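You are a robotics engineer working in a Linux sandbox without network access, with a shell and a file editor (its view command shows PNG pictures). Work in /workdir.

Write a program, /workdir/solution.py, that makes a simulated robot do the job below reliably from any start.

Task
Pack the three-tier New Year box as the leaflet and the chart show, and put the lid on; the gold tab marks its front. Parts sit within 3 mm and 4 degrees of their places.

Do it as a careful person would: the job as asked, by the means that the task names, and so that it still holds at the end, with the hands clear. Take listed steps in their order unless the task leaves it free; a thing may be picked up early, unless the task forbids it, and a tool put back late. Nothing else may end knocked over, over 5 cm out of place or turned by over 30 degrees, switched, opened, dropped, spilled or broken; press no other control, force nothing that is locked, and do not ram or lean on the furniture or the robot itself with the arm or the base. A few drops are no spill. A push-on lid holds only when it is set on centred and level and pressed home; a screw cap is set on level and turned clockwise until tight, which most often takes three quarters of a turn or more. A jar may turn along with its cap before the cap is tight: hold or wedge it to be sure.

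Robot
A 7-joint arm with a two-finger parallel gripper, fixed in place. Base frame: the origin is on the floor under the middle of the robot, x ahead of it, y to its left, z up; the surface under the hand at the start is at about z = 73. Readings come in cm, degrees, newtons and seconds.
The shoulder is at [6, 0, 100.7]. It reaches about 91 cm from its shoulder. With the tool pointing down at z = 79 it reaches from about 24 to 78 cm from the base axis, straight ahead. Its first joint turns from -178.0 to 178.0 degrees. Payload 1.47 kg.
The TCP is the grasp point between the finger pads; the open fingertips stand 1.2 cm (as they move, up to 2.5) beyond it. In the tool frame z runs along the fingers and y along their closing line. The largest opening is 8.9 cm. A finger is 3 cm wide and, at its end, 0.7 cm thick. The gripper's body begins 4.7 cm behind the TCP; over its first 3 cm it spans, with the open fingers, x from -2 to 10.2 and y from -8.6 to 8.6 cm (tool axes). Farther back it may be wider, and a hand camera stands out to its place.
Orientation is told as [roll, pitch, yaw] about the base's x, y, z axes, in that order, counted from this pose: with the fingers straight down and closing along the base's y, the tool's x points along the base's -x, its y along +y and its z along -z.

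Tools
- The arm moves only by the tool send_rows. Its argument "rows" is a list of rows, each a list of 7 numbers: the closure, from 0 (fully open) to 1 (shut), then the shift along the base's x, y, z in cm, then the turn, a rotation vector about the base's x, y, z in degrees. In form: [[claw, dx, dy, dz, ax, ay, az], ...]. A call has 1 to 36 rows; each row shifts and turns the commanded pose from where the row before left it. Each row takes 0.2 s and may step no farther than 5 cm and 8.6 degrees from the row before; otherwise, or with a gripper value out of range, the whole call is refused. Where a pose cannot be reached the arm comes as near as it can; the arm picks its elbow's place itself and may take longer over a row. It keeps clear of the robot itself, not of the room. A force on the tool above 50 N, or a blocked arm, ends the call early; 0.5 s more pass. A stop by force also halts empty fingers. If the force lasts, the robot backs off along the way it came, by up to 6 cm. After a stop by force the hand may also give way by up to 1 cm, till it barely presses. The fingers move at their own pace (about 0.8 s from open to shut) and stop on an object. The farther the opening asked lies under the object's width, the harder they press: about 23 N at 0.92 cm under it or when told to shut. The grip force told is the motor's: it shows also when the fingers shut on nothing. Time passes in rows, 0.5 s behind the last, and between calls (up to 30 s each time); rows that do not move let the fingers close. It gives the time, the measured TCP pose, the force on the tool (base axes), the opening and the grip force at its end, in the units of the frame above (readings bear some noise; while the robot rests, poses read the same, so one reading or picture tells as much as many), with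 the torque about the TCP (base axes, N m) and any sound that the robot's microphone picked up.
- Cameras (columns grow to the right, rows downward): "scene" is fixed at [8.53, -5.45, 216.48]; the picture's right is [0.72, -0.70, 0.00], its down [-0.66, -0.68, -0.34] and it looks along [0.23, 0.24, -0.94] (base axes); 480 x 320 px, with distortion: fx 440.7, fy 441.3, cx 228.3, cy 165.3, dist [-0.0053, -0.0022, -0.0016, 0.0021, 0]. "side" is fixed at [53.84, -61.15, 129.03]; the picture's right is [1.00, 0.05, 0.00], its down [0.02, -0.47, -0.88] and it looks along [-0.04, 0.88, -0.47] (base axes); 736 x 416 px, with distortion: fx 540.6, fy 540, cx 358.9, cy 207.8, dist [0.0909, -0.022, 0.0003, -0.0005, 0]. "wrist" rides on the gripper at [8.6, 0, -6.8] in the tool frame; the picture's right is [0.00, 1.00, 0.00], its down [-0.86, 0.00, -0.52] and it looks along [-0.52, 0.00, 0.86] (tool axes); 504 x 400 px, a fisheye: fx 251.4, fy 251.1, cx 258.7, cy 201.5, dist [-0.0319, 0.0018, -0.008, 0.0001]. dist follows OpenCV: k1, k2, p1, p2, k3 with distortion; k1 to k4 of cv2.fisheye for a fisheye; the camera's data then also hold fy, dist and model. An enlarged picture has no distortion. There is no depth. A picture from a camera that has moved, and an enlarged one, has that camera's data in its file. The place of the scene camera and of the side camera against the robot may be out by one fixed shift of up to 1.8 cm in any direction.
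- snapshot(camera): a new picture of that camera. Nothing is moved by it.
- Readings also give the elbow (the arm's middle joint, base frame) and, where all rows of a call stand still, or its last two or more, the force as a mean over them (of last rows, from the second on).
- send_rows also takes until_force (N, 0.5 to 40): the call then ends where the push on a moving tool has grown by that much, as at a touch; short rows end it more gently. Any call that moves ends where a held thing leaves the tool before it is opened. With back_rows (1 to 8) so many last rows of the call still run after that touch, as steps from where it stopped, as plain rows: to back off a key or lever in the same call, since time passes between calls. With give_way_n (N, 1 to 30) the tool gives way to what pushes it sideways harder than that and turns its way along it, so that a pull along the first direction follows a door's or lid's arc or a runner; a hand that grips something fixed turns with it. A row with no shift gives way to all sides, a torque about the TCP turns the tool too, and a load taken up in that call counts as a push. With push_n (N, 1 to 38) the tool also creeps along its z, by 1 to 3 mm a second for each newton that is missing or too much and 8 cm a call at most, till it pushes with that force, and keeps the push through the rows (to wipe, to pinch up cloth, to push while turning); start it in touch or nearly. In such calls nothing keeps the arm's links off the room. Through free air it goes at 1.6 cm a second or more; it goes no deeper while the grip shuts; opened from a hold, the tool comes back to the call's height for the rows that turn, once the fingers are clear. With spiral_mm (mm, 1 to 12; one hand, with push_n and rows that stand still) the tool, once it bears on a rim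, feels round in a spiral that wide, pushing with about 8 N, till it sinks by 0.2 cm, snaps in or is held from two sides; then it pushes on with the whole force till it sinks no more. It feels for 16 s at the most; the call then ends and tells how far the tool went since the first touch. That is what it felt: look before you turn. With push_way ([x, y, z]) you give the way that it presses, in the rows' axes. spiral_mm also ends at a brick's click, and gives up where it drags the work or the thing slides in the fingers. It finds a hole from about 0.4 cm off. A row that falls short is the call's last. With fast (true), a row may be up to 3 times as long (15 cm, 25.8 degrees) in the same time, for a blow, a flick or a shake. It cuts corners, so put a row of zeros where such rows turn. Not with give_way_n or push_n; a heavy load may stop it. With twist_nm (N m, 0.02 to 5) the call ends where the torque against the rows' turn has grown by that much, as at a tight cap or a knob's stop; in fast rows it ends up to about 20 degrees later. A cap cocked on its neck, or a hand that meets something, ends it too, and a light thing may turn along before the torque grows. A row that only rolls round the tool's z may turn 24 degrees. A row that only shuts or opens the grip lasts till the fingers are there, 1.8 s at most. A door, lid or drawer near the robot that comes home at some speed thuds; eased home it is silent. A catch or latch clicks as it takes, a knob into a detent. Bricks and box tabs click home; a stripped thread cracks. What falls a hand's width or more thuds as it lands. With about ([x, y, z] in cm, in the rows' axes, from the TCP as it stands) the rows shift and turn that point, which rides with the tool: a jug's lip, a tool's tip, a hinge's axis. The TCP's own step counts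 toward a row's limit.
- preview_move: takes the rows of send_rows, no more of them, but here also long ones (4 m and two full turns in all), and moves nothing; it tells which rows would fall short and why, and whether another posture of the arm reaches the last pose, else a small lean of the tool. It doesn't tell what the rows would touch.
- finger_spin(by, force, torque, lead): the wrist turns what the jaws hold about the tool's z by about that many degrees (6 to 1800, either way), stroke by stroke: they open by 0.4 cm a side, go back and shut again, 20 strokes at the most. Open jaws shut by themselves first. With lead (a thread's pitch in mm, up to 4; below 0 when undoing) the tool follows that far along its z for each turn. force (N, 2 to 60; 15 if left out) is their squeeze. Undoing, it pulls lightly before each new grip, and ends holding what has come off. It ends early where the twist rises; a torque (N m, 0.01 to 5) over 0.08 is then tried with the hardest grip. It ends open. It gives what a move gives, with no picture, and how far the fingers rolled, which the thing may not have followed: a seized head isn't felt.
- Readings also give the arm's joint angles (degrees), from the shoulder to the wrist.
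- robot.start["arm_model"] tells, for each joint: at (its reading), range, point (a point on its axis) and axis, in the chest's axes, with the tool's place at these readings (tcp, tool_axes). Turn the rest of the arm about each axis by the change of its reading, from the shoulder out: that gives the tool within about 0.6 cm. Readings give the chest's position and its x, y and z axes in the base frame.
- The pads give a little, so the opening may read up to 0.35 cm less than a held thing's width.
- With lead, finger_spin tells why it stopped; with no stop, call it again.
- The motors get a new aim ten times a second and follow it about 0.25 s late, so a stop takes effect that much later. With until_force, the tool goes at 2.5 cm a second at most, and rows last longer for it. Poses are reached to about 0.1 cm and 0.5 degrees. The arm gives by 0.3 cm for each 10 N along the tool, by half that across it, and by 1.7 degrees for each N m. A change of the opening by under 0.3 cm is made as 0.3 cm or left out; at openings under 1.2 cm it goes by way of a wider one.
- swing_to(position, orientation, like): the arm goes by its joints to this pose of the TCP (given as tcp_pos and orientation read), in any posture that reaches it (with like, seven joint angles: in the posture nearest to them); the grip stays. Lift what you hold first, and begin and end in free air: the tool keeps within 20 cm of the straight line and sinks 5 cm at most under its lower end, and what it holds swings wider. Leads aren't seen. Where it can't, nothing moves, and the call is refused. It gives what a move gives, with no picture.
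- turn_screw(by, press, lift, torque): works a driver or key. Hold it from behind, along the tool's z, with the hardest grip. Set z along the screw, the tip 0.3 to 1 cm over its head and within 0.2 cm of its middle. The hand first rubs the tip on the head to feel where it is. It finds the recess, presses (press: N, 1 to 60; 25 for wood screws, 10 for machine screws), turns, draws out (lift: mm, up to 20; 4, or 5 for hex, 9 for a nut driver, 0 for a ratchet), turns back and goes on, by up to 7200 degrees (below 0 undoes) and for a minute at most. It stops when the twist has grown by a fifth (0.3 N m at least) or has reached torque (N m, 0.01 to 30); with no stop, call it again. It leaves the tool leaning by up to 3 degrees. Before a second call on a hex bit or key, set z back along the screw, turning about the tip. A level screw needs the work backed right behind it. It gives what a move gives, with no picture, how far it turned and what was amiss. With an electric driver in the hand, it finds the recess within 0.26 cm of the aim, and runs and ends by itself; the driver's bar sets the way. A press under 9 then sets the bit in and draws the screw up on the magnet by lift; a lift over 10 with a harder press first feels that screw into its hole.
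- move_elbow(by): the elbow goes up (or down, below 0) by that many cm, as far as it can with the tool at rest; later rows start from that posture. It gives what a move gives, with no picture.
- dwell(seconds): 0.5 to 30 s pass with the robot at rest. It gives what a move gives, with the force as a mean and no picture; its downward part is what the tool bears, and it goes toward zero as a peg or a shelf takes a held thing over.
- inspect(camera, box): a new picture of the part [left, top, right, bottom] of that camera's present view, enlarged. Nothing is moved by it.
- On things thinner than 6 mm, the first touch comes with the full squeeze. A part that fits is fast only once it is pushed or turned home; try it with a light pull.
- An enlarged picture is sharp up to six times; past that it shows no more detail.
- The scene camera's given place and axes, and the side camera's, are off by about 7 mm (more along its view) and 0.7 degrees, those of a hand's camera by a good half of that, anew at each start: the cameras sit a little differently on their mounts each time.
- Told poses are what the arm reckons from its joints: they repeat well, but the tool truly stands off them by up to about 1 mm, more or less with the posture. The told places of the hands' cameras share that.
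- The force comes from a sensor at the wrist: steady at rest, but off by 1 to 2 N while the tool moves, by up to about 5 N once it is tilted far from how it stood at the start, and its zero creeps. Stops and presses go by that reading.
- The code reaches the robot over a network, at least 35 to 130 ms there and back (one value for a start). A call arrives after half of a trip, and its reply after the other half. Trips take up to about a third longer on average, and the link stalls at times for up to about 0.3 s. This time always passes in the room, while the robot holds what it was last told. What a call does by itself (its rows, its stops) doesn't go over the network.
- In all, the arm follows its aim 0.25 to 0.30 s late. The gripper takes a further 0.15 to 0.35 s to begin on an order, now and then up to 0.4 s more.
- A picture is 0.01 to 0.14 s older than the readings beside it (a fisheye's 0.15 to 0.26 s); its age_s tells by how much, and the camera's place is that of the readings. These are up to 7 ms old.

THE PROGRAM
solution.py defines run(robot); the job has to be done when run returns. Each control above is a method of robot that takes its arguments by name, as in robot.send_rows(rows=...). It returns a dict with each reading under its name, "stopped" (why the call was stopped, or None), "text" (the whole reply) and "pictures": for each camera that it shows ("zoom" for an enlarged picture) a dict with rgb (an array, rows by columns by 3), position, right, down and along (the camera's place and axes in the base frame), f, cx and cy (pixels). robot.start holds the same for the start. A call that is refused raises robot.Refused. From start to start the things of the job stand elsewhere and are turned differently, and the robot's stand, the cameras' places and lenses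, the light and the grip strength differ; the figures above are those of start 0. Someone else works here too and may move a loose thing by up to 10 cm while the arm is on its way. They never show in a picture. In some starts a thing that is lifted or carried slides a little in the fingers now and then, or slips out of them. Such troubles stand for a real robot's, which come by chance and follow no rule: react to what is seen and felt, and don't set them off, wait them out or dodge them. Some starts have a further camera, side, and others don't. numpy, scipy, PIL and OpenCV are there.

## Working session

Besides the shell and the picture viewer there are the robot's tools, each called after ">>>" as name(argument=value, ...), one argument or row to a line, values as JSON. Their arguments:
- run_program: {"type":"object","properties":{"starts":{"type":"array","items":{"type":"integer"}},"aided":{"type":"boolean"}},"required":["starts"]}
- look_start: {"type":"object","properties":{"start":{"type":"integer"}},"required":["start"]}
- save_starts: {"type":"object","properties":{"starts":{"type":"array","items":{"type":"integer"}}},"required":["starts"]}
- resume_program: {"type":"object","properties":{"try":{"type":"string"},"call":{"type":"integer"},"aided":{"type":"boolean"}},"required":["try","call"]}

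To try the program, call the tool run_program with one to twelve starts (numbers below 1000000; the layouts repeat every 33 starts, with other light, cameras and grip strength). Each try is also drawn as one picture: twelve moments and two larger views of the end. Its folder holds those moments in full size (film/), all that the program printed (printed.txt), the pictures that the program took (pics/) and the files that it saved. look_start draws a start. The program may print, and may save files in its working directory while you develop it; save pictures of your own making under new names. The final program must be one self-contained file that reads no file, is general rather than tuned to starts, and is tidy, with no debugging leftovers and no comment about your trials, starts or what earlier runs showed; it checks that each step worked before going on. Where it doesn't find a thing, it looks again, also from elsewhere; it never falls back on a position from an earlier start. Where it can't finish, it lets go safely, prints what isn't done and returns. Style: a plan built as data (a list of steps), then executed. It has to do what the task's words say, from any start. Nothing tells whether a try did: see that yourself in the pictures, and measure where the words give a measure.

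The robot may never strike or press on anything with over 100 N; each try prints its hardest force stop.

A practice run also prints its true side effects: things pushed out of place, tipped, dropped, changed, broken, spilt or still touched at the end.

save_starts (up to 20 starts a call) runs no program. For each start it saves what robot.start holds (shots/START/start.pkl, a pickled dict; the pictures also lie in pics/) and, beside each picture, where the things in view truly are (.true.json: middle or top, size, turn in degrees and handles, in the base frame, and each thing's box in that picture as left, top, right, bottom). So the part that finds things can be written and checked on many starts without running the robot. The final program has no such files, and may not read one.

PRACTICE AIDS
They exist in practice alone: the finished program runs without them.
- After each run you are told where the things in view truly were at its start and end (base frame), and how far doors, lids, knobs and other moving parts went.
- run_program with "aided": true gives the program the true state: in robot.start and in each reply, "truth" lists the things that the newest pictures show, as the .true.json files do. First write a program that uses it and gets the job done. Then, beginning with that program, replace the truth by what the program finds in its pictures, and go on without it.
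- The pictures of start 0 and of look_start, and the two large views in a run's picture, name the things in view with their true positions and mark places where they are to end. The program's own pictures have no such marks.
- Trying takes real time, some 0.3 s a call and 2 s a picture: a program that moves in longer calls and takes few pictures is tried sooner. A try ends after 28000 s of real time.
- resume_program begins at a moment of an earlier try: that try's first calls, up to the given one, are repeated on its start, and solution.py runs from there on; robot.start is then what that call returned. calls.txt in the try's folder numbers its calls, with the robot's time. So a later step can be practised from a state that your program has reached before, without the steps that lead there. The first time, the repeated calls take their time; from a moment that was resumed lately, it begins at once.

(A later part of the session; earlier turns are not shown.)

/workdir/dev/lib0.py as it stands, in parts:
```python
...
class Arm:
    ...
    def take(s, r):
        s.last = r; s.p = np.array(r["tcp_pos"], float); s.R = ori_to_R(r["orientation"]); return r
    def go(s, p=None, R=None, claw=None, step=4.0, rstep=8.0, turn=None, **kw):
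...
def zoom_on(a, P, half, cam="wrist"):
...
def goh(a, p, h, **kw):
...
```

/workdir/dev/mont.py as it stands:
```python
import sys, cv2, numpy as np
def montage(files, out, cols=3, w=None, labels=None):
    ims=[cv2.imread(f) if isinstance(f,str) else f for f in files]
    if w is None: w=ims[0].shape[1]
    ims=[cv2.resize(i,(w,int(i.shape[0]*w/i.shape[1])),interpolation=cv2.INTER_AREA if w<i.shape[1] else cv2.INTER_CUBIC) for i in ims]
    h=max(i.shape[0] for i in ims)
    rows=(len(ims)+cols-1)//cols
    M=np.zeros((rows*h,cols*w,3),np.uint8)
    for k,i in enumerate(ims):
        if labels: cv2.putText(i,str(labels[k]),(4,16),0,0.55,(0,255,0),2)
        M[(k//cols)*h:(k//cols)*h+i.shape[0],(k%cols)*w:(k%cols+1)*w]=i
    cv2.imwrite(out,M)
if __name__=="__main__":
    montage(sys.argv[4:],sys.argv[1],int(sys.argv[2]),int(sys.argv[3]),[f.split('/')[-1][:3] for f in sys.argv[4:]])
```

View /workdir/view/a.png

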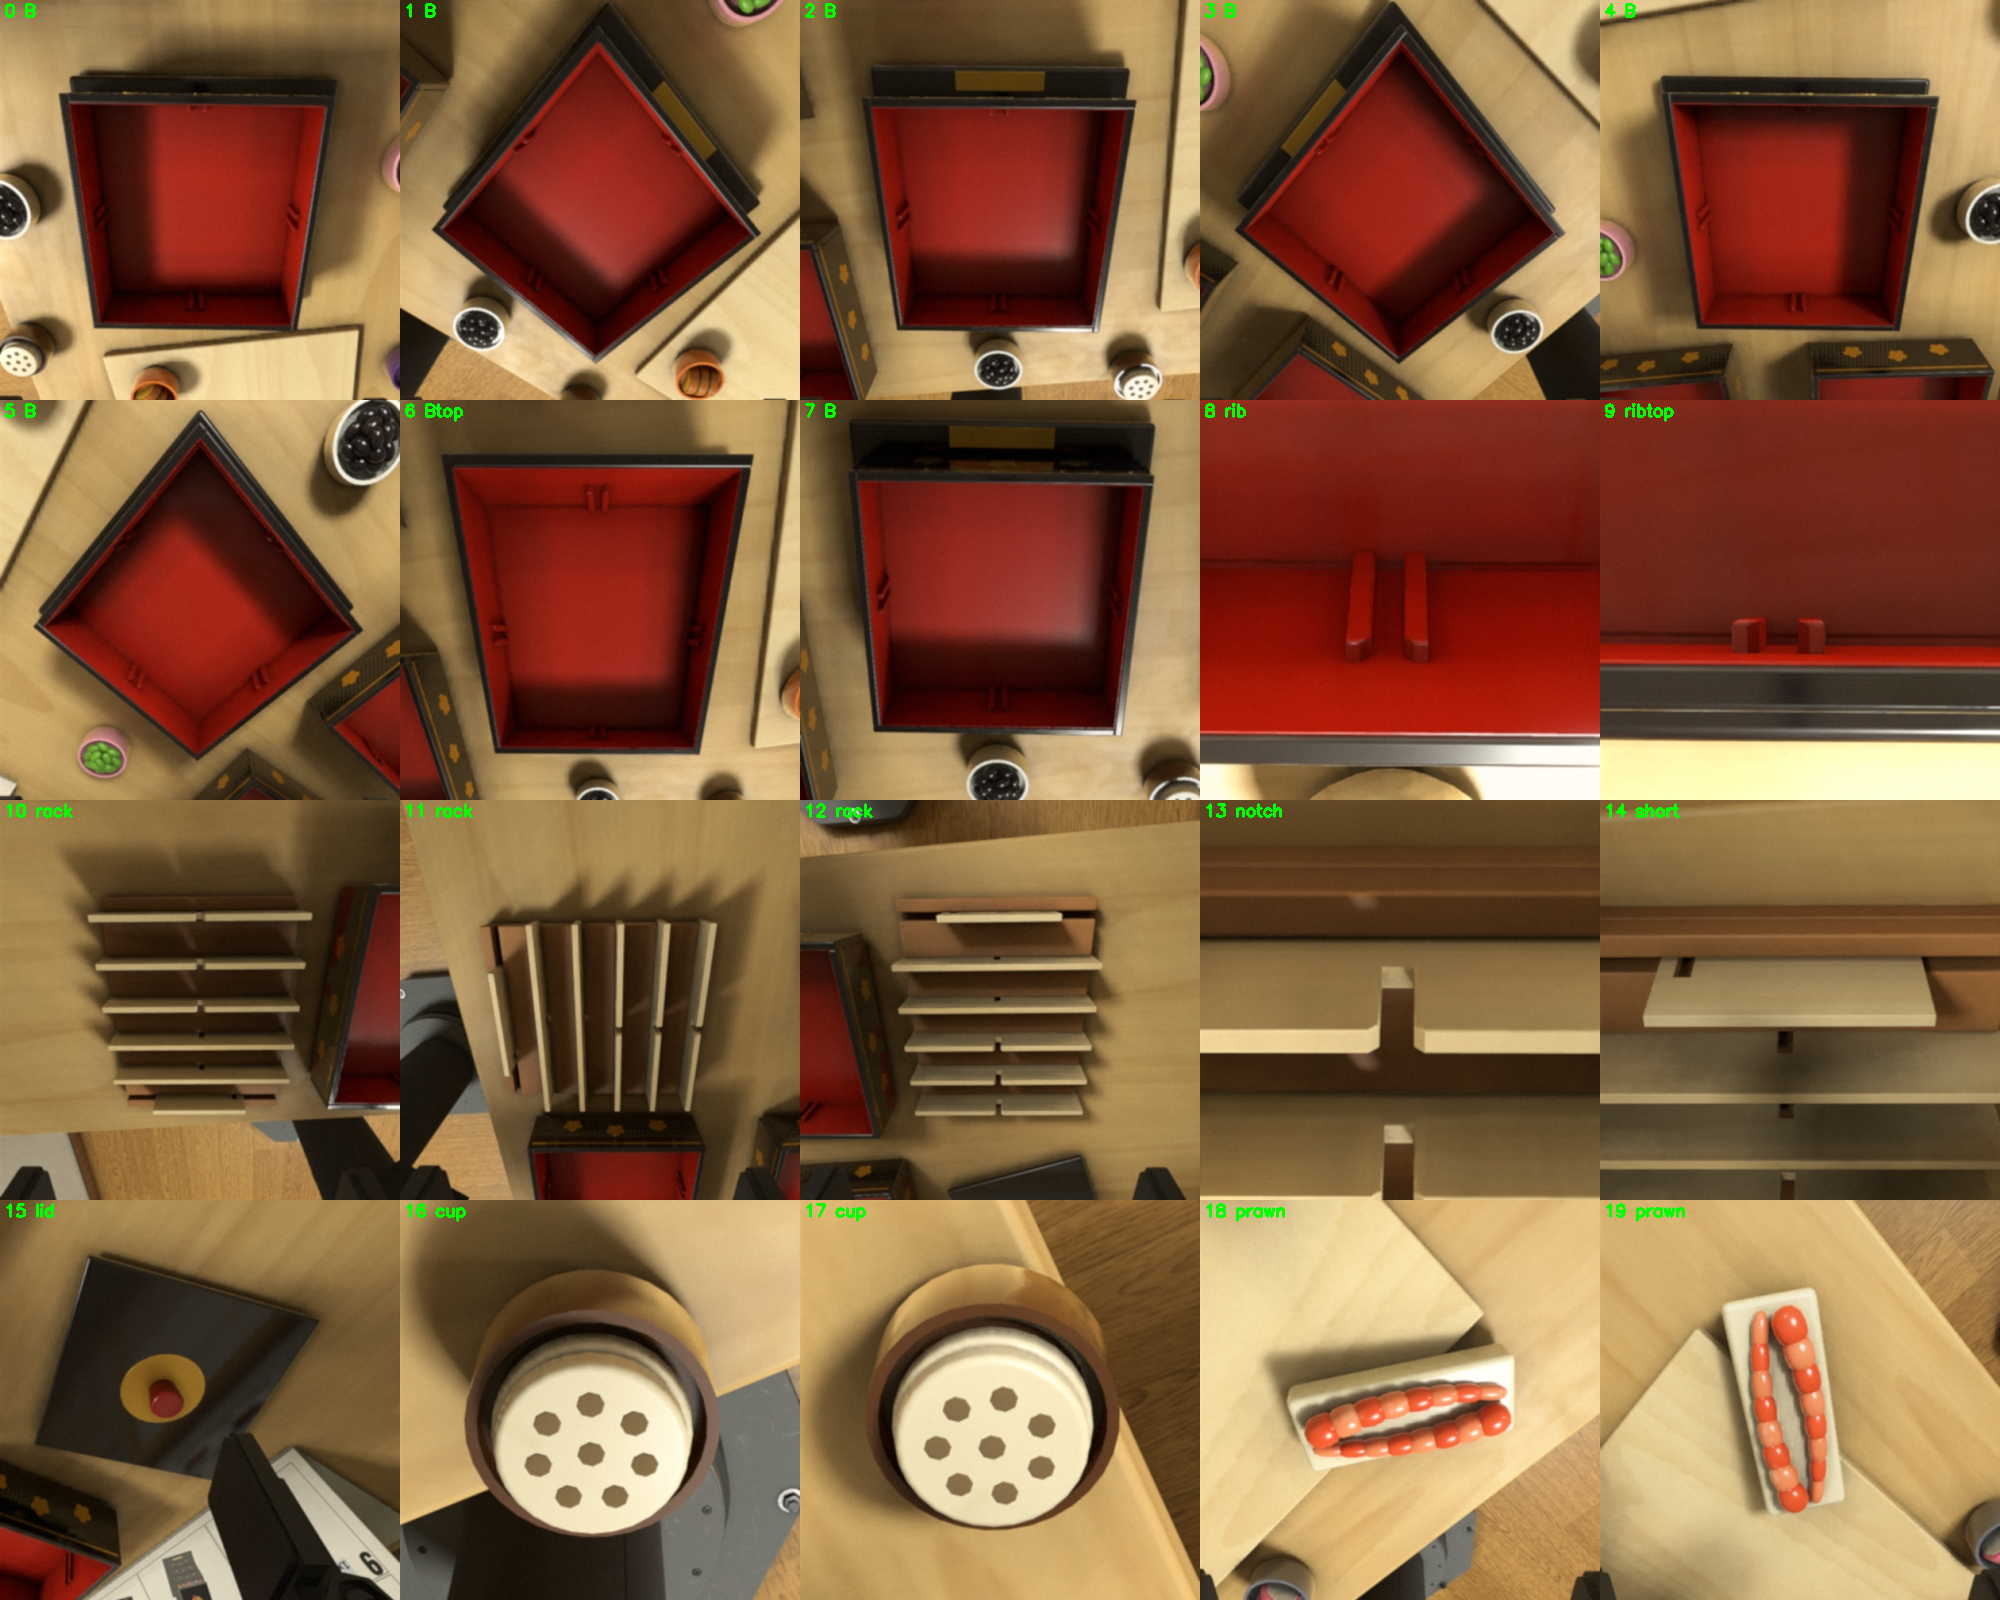

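View /workdir/view/b.png

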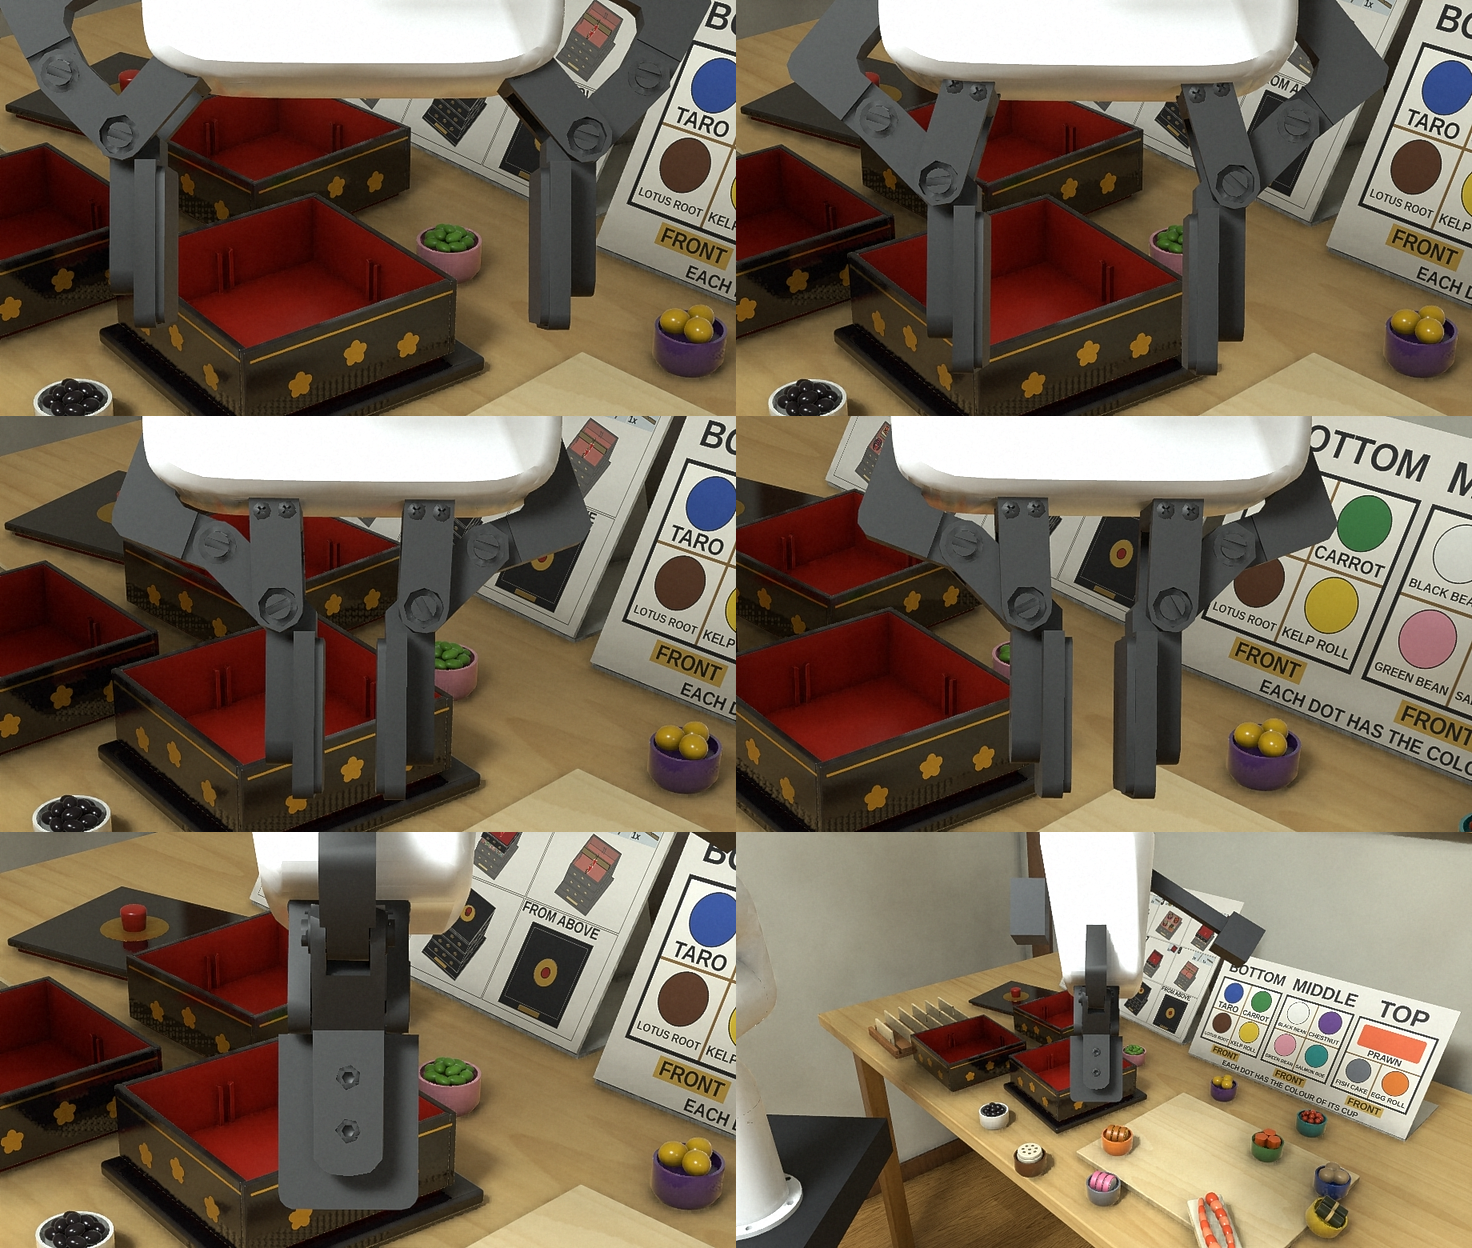

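```bash
cd /workdir; cat > dev/meas.py <<'EOF'
import pickle,sys,math,numpy as np,cv2
from scipy.optimize import least_squares
from scipy.spatial.transform import Rotation as Rot
from scipy import ndimage as ndi
sys.path.insert(0,'/workdir/dev')
L=pickle.load(open('/workdir/runs/007_start0/log.pkl','rb'))
W=[l for l in L if not l['tag'].startswith(('finger','hand'))]
def cam(l,he=np.zeros(6),mode='told'):
    c=l['cam']; R=np.c_[c['right'],c['down'],c['along']]; U,_,V=np.linalg.svd(R); R=U@V
    p=np.array(c['position'],float)
    if mode=='tcp':
        a=math.asin(0.517); Rc=np.c_[[0,1,0],[-math.cos(a),0,-math.sin(a)],[-math.sin(a),0,math.cos(a)]]
        p=l['tcp']+R@Rc.T@[8.65,0,-6.72]
    return p+R@he[:3], R@Rot.from_rotvec(he[3:6]).as_matrix(), c['f'],c['cx'],c['cy']
def proj(C,P):
    q=(np.atleast_2d(P)-C[0])@C[1]; return np.c_[C[3]+C[2]*q[:,0]/q[:,2],C[4]+C[2]*q[:,1]/q[:,2]]
def pose(x): 
    return lambda P: np.asarray(P)@Rot.from_euler('z',x[3],degrees=True).as_matrix().T+x[:3]
def square(a,n=30):
    t=np.linspace(-a+.5,a-.5,n); P=[];N=[]
    for k in range(4):
        R=Rot.from_euler('z',90*k,degrees=True).as_matrix()
        P.append(np.c_[np.full(n,a),t,0*t]@R.T); N.append(np.tile(R[:,1],(n,1)))
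    return np.vstack(P),np.vstack(N)
def edges(img,C,P,T,reach):
    uv=proj(C,P); t=proj(C,P+0.01*T)-uv; t/=np.linalg.norm(t,axis=1)[:,None]; n=np.c_[-t[:,1],t[:,0]]
    s=np.arange(-reach,reach+.01,.25)
    g=0
    for k in (-2,-1,0,1,2):
        q=uv[:,None]+s[None,:,None]*n[:,None]+k*t[:,None]
        g=g+cv2.remap(img,q[...,0].astype('f4'),q[...,1].astype('f4'),cv2.INTER_CUBIC)
    d=ndi.gaussian_filter1d(g,3,axis=1,order=1)
    return uv,n,s,d
def calib(mode,idx,verbose=True):
    x=np.r_[45.05,32.0,80,129,7.3,np.zeros(6)]
    for reach in (14,6,4):
        obs=[]
        for i in idx:
            l=W[i]; rgb=l['cam']['rgb'].astype('f4'); img=rgb[...,0]-rgb[...,1]
            P,T=square(x[4]); F=pose(x); uv,n,s,d=edges(img,cam(l,x[5:],mode),F(P),F(T)-F(0*T),reach)
            sg=np.sign(((proj(cam(l,x[5:],mode),x[:3])-uv)*n).sum(1))[:,None]
            k=(d*sg).argmax(1); obs.append((l,uv+n*s[k][:,None],n))
        def res(x):
            P,T=square(x[4]); P=pose(x)(P)
            return np.concatenate([((proj(cam(l,x[5:],mode),P)-uv)*n).sum(1) for l,uv,n in obs]+[x[5:8]/3,x[8:]/0.05])
        r=least_squares(res,x,loss='soft_l1',f_scale=0.3,x_scale=[1,1,1,5,1,1,1,1,.05,.05,.05]); x=r.x
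    if verbose:
        print(mode,np.round(x[:8],3),np.round(np.degrees(x[8:]),3),'rms',np.sqrt(np.mean(r.fun**2)))
        print(np.round(r.fun[:-6].reshape(len(idx),4,-1).mean(2),2))
    return x
if __name__=='__main__':
    for mode in('told','tcp'): calib(mode,range(8)); calib(mode,[0,2,4,7])
EOF
python3 dev/meas.py
```

```text
told [ 44.945  31.788  82.511 128.444   7.323   0.314   1.435  -2.247] [ 0.536 -0.407 -0.113] rms 0.3392169188324169
[[-0.22 -0.02 -0.5   0.01]
 [-0.    0.3  -0.02  0.32]
 [ 0.16  0.26  0.28 -0.16]
 [-0.23 -0.14  0.13 -0.13]
 [ 0.17 -0.16 -0.83 -0.06]
 [-0.29  0.04  0.17 -0.1 ]
 [-0.07  0.08 -0.12  0.11]
 [ 0.25  0.28  0.28  0.05]]
told [ 44.949  31.78   82.679 127.876   7.291   0.216   1.497  -2.265] [ 0.52  -0.365  0.527] rms 0.30449623343290316
[[-0.11  0.11 -0.48 -0.03]
 [ 0.05  0.17  0.48  0.17]
 [-0.13 -0.12 -0.19  0.  ]
 [ 0.05  0.05  0.15 -0.05]]
tcp [ 4.49770e+01  3.18920e+01  7.96340e+01  1.28462e+02  7.32100e+00
  3.21000e-01 -6.10000e-02  2.25000e-01] [ 0.522 -0.411 -0.136] rms 0.355236911535633
[[-0.72  0.27  0.07  0.05]
 [-0.19  0.43  0.11  0.1 ]
 [ 0.35  0.21  0.05 -0.  ]
 [-0.22 -0.53 -0.01  0.41]
 [-0.13  0.35 -0.13 -0.38]
 [ 0.07  0.12 -0.2  -0.06]
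 [-0.18 -0.22 -0.41  0.06]
 [ 0.25  0.12  0.2   0.15]]
tcp [ 44.962  31.916  71.581 127.653   7.289   0.246  -4.182   7.241] [ 0.629 -0.476  0.711] rms 0.32393127581493636
[[-0.38  0.16 -0.08  0.08]
 [ 0.27  0.07 -0.01  0.36]
 [-0.09  0.06 -0.11 -0.24]
 [-0.03  0.08  0.05  0.03]]
```

```bash
cd /workdir; sed -i 's/+\[x\[5:8\]\/3,x\[8:\]\/0.05\])/+[x[5:8]\/3+(x[2]-80)*np.array([0,30,0]),x[8:]\/0.05])/' dev/meas.py; cat > dev/meas2.py <<'EOF'
from meas import *
from mont import montage
x=calib('tcp',range(8)); he=x[5:]
def C(i): return cam(W[i],he,'tcp')
def rect(i,O,U,V,w,h,s,grid=0.5,gain=1.0):
    O,U,V=map(np.array,(O,U,V))
    a,b=np.meshgrid(np.arange(-w,w,1/s),np.arange(h,-h,-1/s))
    P=O+a.reshape(-1,1)*U+b.reshape(-1,1)*V
    uv=proj(C(i),P).astype('f4').reshape(*a.shape,2)
    im=cv2.remap(W[i]['cam']['rgb'][:,:,::-1].copy(),uv[...,0],uv[...,1],cv2.INTER_CUBIC)
    im=np.clip(im*gain,0,255).astype('u1')
    for g in np.arange(-20,20,grid):
        u=int(round((g+w)*s)); v=int(round((h-g)*s))
        if 0<=u<im.shape[1]: im[::6,u]=(0,255,0) if abs(g-round(g))<1e-6 else (255,255,0); cv2.putText(im,f'{g:g}',(u+2,12),0,.4,(255,255,255)) if abs(g-round(g))<1e-6 else 0
        if 0<=v<im.shape[0]: im[v,::6]=(0,255,0) if abs(g-round(g))<1e-6 else (255,255,0); cv2.putText(im,f'{g:g}',(2,v-2),0,.4,(255,255,255)) if abs(g-round(g))<1e-6 else 0
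    return im
def d(a): return np.array([math.cos(math.radians(a)),math.sin(math.radians(a)),0])
Z=np.array([0,0,1.])
if __name__=='__main__':
    B=x[:3]; u=d(x[3]-90); v=d(x[3]); a=x[4]
    ims=[rect(8,B-u*7.3-Z*3,v,Z,3,3.3,100,gain=1.3), rect(9,B-u*7.3-Z*1.8,v,u,1.5,1.65,200,0.1,gain=1.5), rect(9,B-u*7.3,v,u,1.5,1.65,200,0.1)]
    ims+=[rect(13,[17.4,59.6,76.4]+d(41)*0.2,d(-49),Z,1.5,1.65,200,0.1), rect(14,[6.0,49.8,75.6]-d(41)*0.2,d(-49),Z,5,5.5,60), rect(7,B-Z*6.4+u*6,v,u,6,6.6,50,gain=1.5)]
    montage(ims,'/workdir/view/a.png',3,600)
EOF
cd dev; python3 meas2.py
```

```text
tcp [ 4.49780e+01  3.18920e+01  7.99980e+01  1.28459e+02  7.32100e+00
  3.20000e-01  1.26000e-01 -8.60000e-02] [ 0.521 -0.41  -0.131] rms 0.356301699579618
[[-0.71  0.28  0.07  0.06]
 [-0.21  0.42  0.12  0.11]
 [ 0.38  0.21  0.03 -0.  ]
 [-0.21 -0.52 -0.01  0.41]
 [-0.13  0.35 -0.13 -0.38]
 [ 0.06  0.13 -0.19 -0.06]
 [-0.18 -0.2  -0.41  0.06]
 [ 0.25  0.11  0.2   0.14]]
```

View /workdir/view/a.png

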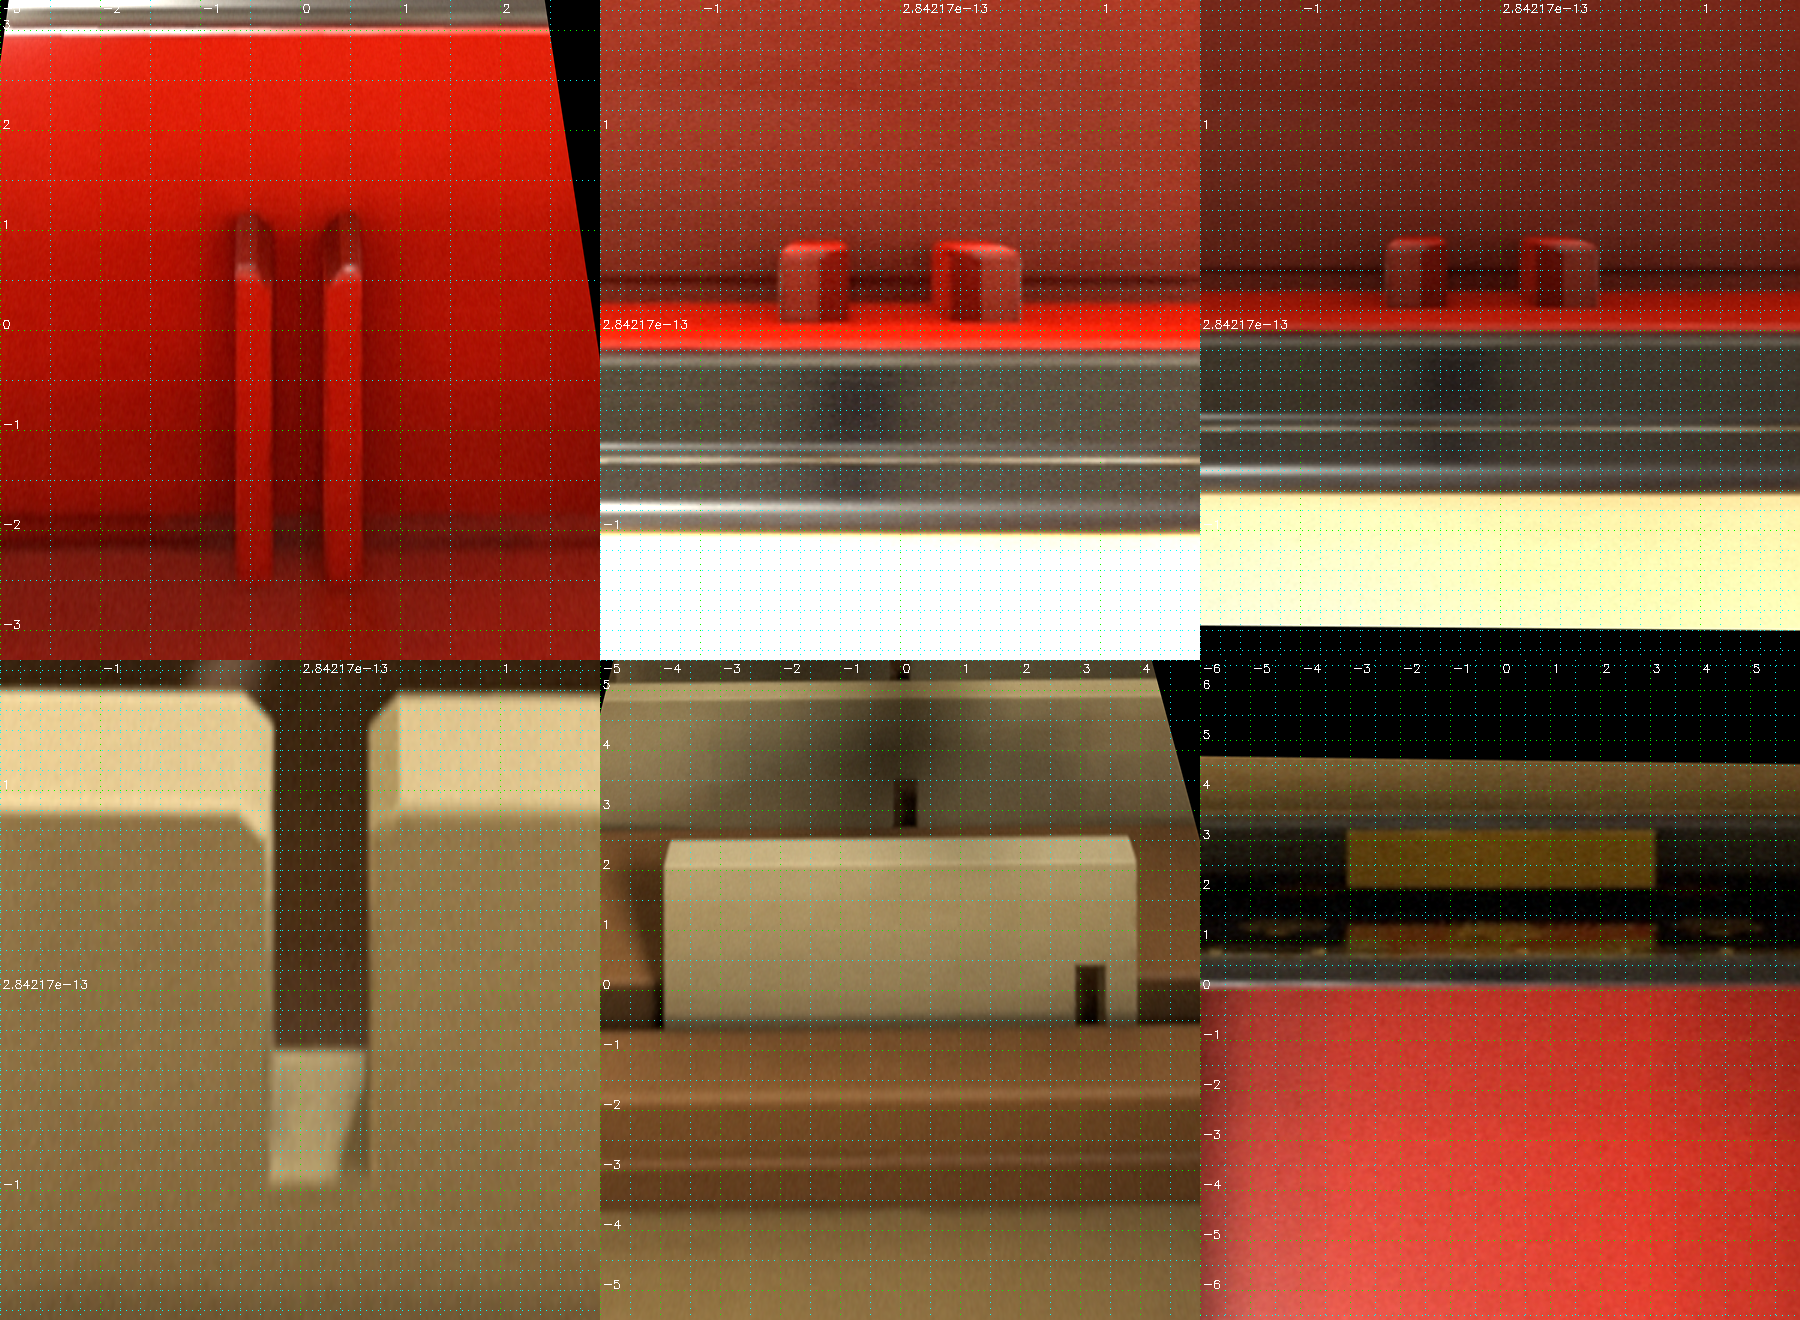

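```bash
cd /workdir; cat dev/lib0.py > solution.py; cat >> solution.py <<'EOF'
LOG=[]
def shot(a, tag, P=None, half=None, cam="wrist"):
    c = zoom_on(a, P, half, cam) if P is not None else a.r.snapshot(camera=cam)["pictures"][cam]
    LOG.append(dict(tag=tag, cam=c, tcp=a.p.copy(), R=a.R.copy(), gap=a.last["finger_gap"], q=a.last["joint angles"]))
    pickle.dump(LOG, open("log.pkl", "wb"))
def view(a, P, h, back, up):
    d = np.array([math.cos(math.radians(h)), math.sin(math.radians(h)), 0])
    goh(a, np.array(P) + d * (back - 8.6) + [0, 0, up - 6.8], h); a.go()
def run(robot):
    a = Arm(robot); S=robot.start["pictures"]["side"]
    B=[51.0,0.7,80]
    for h,back,up in ((94,8,25),(4,8,25),(-86,8,25),(4,16,32),(-40,2,24)):
        view(a,B,h,back,up); shot(a,"B",np.array(B)-[0,0,1],105)
    def raw(d,**kw):
        r=a.take(robot.send_rows(rows=[[0]+d],**kw)); print("RAW",d,r["tcp_pos"],r["orientation"],r["time"])
    raw([0]*6);raw([0]*6)
    for k in range(5): raw([0.02,0,0,0,0,0])
    for k in range(5): raw([-0.02,0,0,0,0,0])
    for k in range(4): raw([0,0.03,0,0,0,0])
    for k in range(4): raw([0,-0.03,0,0,0,0])
    for k in range(4): raw([0,0,0,0,0,0.1])
    for k in range(4): raw([0,0,0,0,0,-0.1])
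    for k in range(3): raw([0,0,-2,0,0,0]); raw([0]*6)
    for k in range(3): raw([0,0,-1,0,0,0],until_force=3); raw([0]*6)
    a.go(a.p+[0,0,10])
    C=[38,-50,75]
    for h,back,up in ((0,12,22),(-90,12,22),(-135,16,20),(45,20,20)):
        view(a,C,h,back,up); shot(a,"prawn",C,90)
    C=[36.4,-36.7,75]
    for h,back,up in ((0,16,18),(-90,16,18)):
        view(a,C,h,back,up); shot(a,"cup",C,42)
    a.go([45,-20,105]); a.go([45,10,105])
    L=[62.1,49.1,74]
    for h,back,up in ((116,22,19),(170,22,19)):
        view(a,L,h,back,up); shot(a,"lid",L,70)
    shot(a,"sidetier",[41.7,13,74],62,"side")
    shot(a,"sidecup",[36.4,-36.7,75],62,"side")
    shot(a,"sideprawn",[46,-48,75],62,"side")
EOF
```

```text
(no output)
```

>>> run_program(
  starts=[1],
  aided=true,
)

```text
start 1: the program ran to its end; ended at 95 s after 91 calls; force stops 0; side effects: none; picture: runs/008_start1/film.png
truly, at the start (base frame, cm): footed bottom tier middle [51.4, 0.7, 76.5], turned -86.0 degrees; lacquer tier middle [41.7, 20.9, 75.9], turned -80.0 degrees; lacquer tier middle [63.7, 23.5, 75.9], turned 167.0 degrees; lacquer lid middle [62.1, 49.1, 74.6], turned 116.0 degrees; long divider middle [48.9, 41.6, 75.6], turned -90.0 degrees; long divider middle [45.9, 41.6, 75.6], turned -90.0 degrees; long divider middle [42.9, 41.6, 75.6], turned -90.0 degrees; long divider middle [39.9, 41.6, 75.6], turned -90.0 degrees; long divider middle [36.9, 41.5, 75.6], turned -90.0 degrees; short divider middle [33.9, 41.7, 75.6], turned -90.0 degrees; taro cup middle [36.4, -36.7, 74.8], turned 2.0 degrees; carrot cup middle [73.3, -23.3, 74.8], turned 3.0 degrees; lotus root cup middle [52.1, -15.6, 75.8], turned 16.0 degrees; kelp roll cup middle [60.4, -43.8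, 75.8], turned 40.0 degrees; black bean cup middle [34.1, -17.4, 74.8], turned 35.0 degrees; chestnut cup middle [36.5, -1.6, 74.8], turned 79.0 degrees
truly, at the end (base frame, cm): footed bottom tier middle [51.4, 0.7, 76.5], turned -86.0 degrees; lacquer tier middle [41.7, 20.9, 75.9], turned -80.0 degrees; lacquer tier middle [63.7, 23.5, 75.9], turned 167.0 degrees; lacquer lid middle [62.1, 49.1, 74.6], turned 116.0 degrees; long divider middle [48.9, 41.6, 75.6], turned -90.0 degrees; long divider middle [45.9, 41.6, 75.6], turned -90.0 degrees; long divider middle [42.9, 41.6, 75.6], turned -90.0 degrees; long divider middle [39.9, 41.6, 75.6], turned -90.0 degrees; long divider middle [36.9, 41.5, 75.6], turned -90.0 degrees; short divider middle [33.9, 41.7, 75.6], turned -90.0 degrees; taro cup middle [36.4, -36.7, 74.8], turned 2.0 degrees; carrot cup middle [73.3, -23.3, 74.8], turned 3.0 degrees; lotus root cup middle [52.1, -15.6, 75.8], turned 16.0 degrees; kelp roll cup middle [60.4, -43.8, 75.8], turned 40.0 degrees; black bean cup middle [34.1, -17.4, 74.8], turned 35.0 degrees; chestnut cup middle [36.5, -1.6, 74.8], turned 79.0 degrees
.7, 75] [215, 214, 299, 281] 5.71 times; it has an f, cx and cy of its own
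go [ 40.14 -40.42  86.19] -> [40.15, -40.32, 86.19] [-0.1, 0.1, 125.7] F [0.0, 0.5, 0.2] M [-0.07, 0.0, -0.01] gap 8.88 0.0 q [-13.2, 22.8, -40.0, 111.7, 18.6, 51.9, -8.4] None t 77.2 real 1.1 []
go [ 36.4 -44.1  86.2] -> [36.35, -44.21, 86.24] [-0.1, 0.0, 90.2] F [-0.1, 0.3, 0.1] M [-0.05, -0.02, -0.01] gap 8.88 0.0 q [-14.3, 26.5, -46.2, 109.3, 23.6, 54.0, 18.1] None t 78.9 real 1.1 []
go None -> [36.37, -44.16, 86.24] [-0.1, 0.0, 90.3] F [-0.2, 0.3, 0.0] M [-0.04, -0.03, 0.0] gap 8.88 0.1 q [-14.2, 26.5, -46.2, 109.4, 23.5, 53.9, 18.1] None t 79.7 real 0.5 []
zoom wrist [36.4, -36.7, 75] [215, 214, 299, 281] 5.71 times; it has an f, cx and cy of its own
go [ 45 -20 105] -> [45.0, -20.01, 105.04] [-0.1, 0.2, 90.3] F [0.0, 0.4, 0.0] M [-0.05, 0.0, 0.0] gap 8.88 0.0 q [13.8, -10.5, -37.5, 112.0, -6.6, 76.2, 68.1] None t 82.0 real 1.2 []
go [ 45  10 105] -> [44.99, 10.03, 104.99] [-0.1, 0.2, 90.3] F [-0.5, 0.0, 0.2] M [0.01, -0.09, 0.0] gap 8.88 0.0 q [29.6, -15.3, -13.2, 118.8, -3.8, 76.2, 107.4] None t 84.2 real 1.2 []
go [50.61 35.59 95.6 ] -> [50.62, 35.58, 95.51] [0.1, 0.0, -146.3] F [-0.4, 0.6, 0.5] M [-0.07, -0.08, 0.0] gap 8.88 0.1 q [38.8, 20.0, -0.2, 93.0, 0.0, 67.1, 4.9] None t 88.0 real 2.2 []
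go [56.23 61.14 86.2 ] -> [54.21, 52.3, 89.26] [0.0, 0.1, -92.3] F [-0.7, 0.6, 0.4] M [-0.09, -0.1, -0.01] gap 8.88 0.0 q [46.3, 68.2, 5.2, 22.7, -4.9, 89.1, -39.4] None t 90.4 real 1.4 []
go None -> [54.22, 52.29, 89.31] [0.0, 0.1, -92.3] F [-0.4, 0.3, 0.2] M [-0.05, -0.06, 0.0] gap 8.88 0.0 q [46.3, 68.1, 5.2, 22.8, -4.8, 89.1, -39.4] None t 91.2 real 0.6 []
zoom wrist [62.1, 49.1, 74] [266, 130, 406, 241] 2.99 times; it has an f, cx and cy of its own
go [48.9  51.43 86.2 ] -> [48.91, 51.42, 86.27] [0.1, -0.3, -9.8] F [-0.1, 0.4, -0.2] M [-0.06, -0.01, 0.0] gap 8.88 0.0 q [38.5, 47.5, 19.3, 66.8, -15.5, 67.8, -112.5] None t 94.1 real 1.5 []
go None -> [48.91, 51.4, 86.22] [0.1, -0.2, -10.0] F [-0.3, 0.3, 0.1] M [-0.03, -0.04, 0.0] gap 8.88 0.1 q [38.5, 47.6, 19.3, 66.8, -15.4, 67.8, -112.4] None t 95.0 real 0.4 []
zoom wrist [62.1, 49.1, 74] [188, 224, 328, 335] 3.11 times; it has an f, cx and cy of its own
zoom side [41.7, 13, 74] [216, 153, 340, 223] 5.94 times; it has an f, cx and cy of its own
zoom side [36.4, -36.7, 75] [302, 271, 426, 341] 5.95 times; it has an f, cx and cy of its own
zoom side [46, -48, 75] [392, 291, 516, 361] 5.98 times; it has an f, cx and cy of its own
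```

```bash
cd /workdir; grep RAW runs/008_start1/printed.txt | cut -c4-; cd dev; cat > meas3.py <<'EOF'
import meas
from meas import *
from mont import montage
W[:]=pickle.load(open('/workdir/runs/008_start1/log.pkl','rb'))
montage([l['cam']['rgb'][:,:,::-1].copy() for l in W[5:13]],'/workdir/view/a.png',4,400,[f"{i} {l['tag']}" for i,l in enumerate(W)][5:])
montage([l['cam']['rgb'][:,:,::-1].copy() for l in W[13:]],'/workdir/view/b.png',3,600)
EOF
python3 meas3.py
```

```text
 [0, 0, 0, 0, 0, 0] [45.95, 4.91, 97.24] [0.1, 0.4, 140.3] 20.2
 [0, 0, 0, 0, 0, 0] [45.94, 4.91, 97.24] [0.1, 0.4, 140.3] 21.1
 [0.02, 0, 0, 0, 0, 0] [45.95, 4.91, 97.24] [0.1, 0.4, 140.3] 21.9
 [0.02, 0, 0, 0, 0, 0] [45.94, 4.91, 97.24] [0.1, 0.4, 140.3] 22.7
 [0.02, 0, 0, 0, 0, 0] [45.95, 4.91, 97.24] [0.1, 0.4, 140.3] 23.5
 [0.02, 0, 0, 0, 0, 0] [46.04, 4.99, 97.22] [0.1, 0.3, 140.3] 24.3
 [0.02, 0, 0, 0, 0, 0] [46.04, 4.98, 97.23] [0.1, 0.4, 140.3] 25.1
 [-0.02, 0, 0, 0, 0, 0] [46.04, 4.98, 97.23] [0.1, 0.4, 140.3] 25.9
 [-0.02, 0, 0, 0, 0, 0] [46.04, 4.98, 97.23] [0.1, 0.4, 140.3] 26.7
 [-0.02, 0, 0, 0, 0, 0] [45.96, 4.92, 97.24] [0.1, 0.4, 140.3] 27.5
 [-0.02, 0, 0, 0, 0, 0] [45.96, 4.93, 97.23] [0.1, 0.4, 140.3] 28.4
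 [-0.02, 0, 0, 0, 0, 0] [45.96, 4.93, 97.23] [0.1, 0.4, 140.3] 29.2
 [0, 0.03, 0, 0, 0, 0] [45.96, 4.93, 97.23] [0.1, 0.4, 140.3] 30.0
 [0, 0.03, 0, 0, 0, 0] [45.96, 4.93, 97.23] [0.1, 0.4, 140.3] 30.9
 [0, 0.03, 0, 0, 0, 0] [45.88, 5.0, 97.24] [0.1, 0.4, 140.3] 31.6
 [0, 0.03, 0, 0, 0, 0] [45.98, 5.08, 97.21] [0.1, 0.3, 140.3] 32.5
 [0, -0.03, 0, 0, 0, 0] [45.98, 5.07, 97.22] [0.1, 0.4, 140.3] 33.3
 [0, -0.03, 0, 0, 0, 0] [45.98, 5.07, 97.22] [0.1, 0.4, 140.3] 34.1
 [0, -0.03, 0, 0, 0, 0] [45.92, 4.93, 97.24] [0.1, 0.3, 140.3] 34.9
 [0, -0.03, 0, 0, 0, 0] [45.93, 4.94, 97.25] [0.1, 0.4, 140.3] 35.7
 [0, 0, 0, 0, 0, 0.1] [45.93, 4.94, 97.25] [0.1, 0.4, 140.3] 36.5
 [0, 0, 0, 0, 0, 0.1] [45.93, 4.94, 97.25] [0.1, 0.4, 140.3] 37.4
 [0, 0, 0, 0, 0, 0.1] [45.93, 4.94, 97.25] [0.1, 0.4, 140.3] 38.2
 [0, 0, 0, 0, 0, 0.1] [45.93, 4.94, 97.25] [0.1, 0.4, 140.3] 39.0
 [0, 0, 0, 0, 0, -0.1] [45.93, 4.94, 97.25] [0.1, 0.4, 140.3] 39.8
 [0, 0, 0, 0, 0, -0.1] [45.93, 4.94, 97.25] [0.1, 0.4, 140.3] 40.6
 [0, 0, 0, 0, 0, -0.1] [45.93, 4.94, 97.25] [0.1, 0.4, 140.3] 41.5
 [0, 0, 0, 0, 0, -0.1] [45.93, 4.94, 97.25] [0.1, 0.4, 140.3] 42.3
 [0, 0, -2, 0, 0, 0] [45.9, 4.93, 95.23] [0.1, 0.3, 140.3] 43.1
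 [0, 0, 0, 0, 0, 0] [45.91, 4.93, 95.27] [0.1, 0.4, 140.3] 43.9
 [0, 0, -2, 0, 0, 0] [45.94, 4.92, 93.22] [0.1, 0.3, 140.3] 44.7
 [0, 0, 0, 0, 0, 0] [45.93, 4.92, 93.24] [0.1, 0.4, 140.3] 45.5
 [0, 0, -2, 0, 0, 0] [45.95, 4.9, 91.27] [0.1, 0.3, 140.3] 46.4
 [0, 0, 0, 0, 0, 0] [45.95, 4.89, 91.27] [0.1, 0.3, 140.3] 47.2
 [0, 0, -1, 0, 0, 0] [45.96, 5.0, 90.22] [0.1, 0.3, 140.3] 48.2
 [0, 0, 0, 0, 0, 0] [45.96, 4.99, 90.23] [0.1, 0.4, 140.3] 49.0
 [0, 0, -1, 0, 0, 0] [45.93, 4.87, 89.23] [0.1, 0.3, 140.3] 50.0
 [0, 0, 0, 0, 0, 0] [45.96, 4.89, 89.28] [0.1, 0.4, 140.3] 50.8
 [0, 0, -1, 0, 0, 0] [45.95, 4.99, 88.21] [0.1, 0.3, 140.3] 51.8
 [0, 0, 0, 0, 0, 0] [45.94, 4.97, 88.21] [0.1, 0.3, 140.3] 52.6
```

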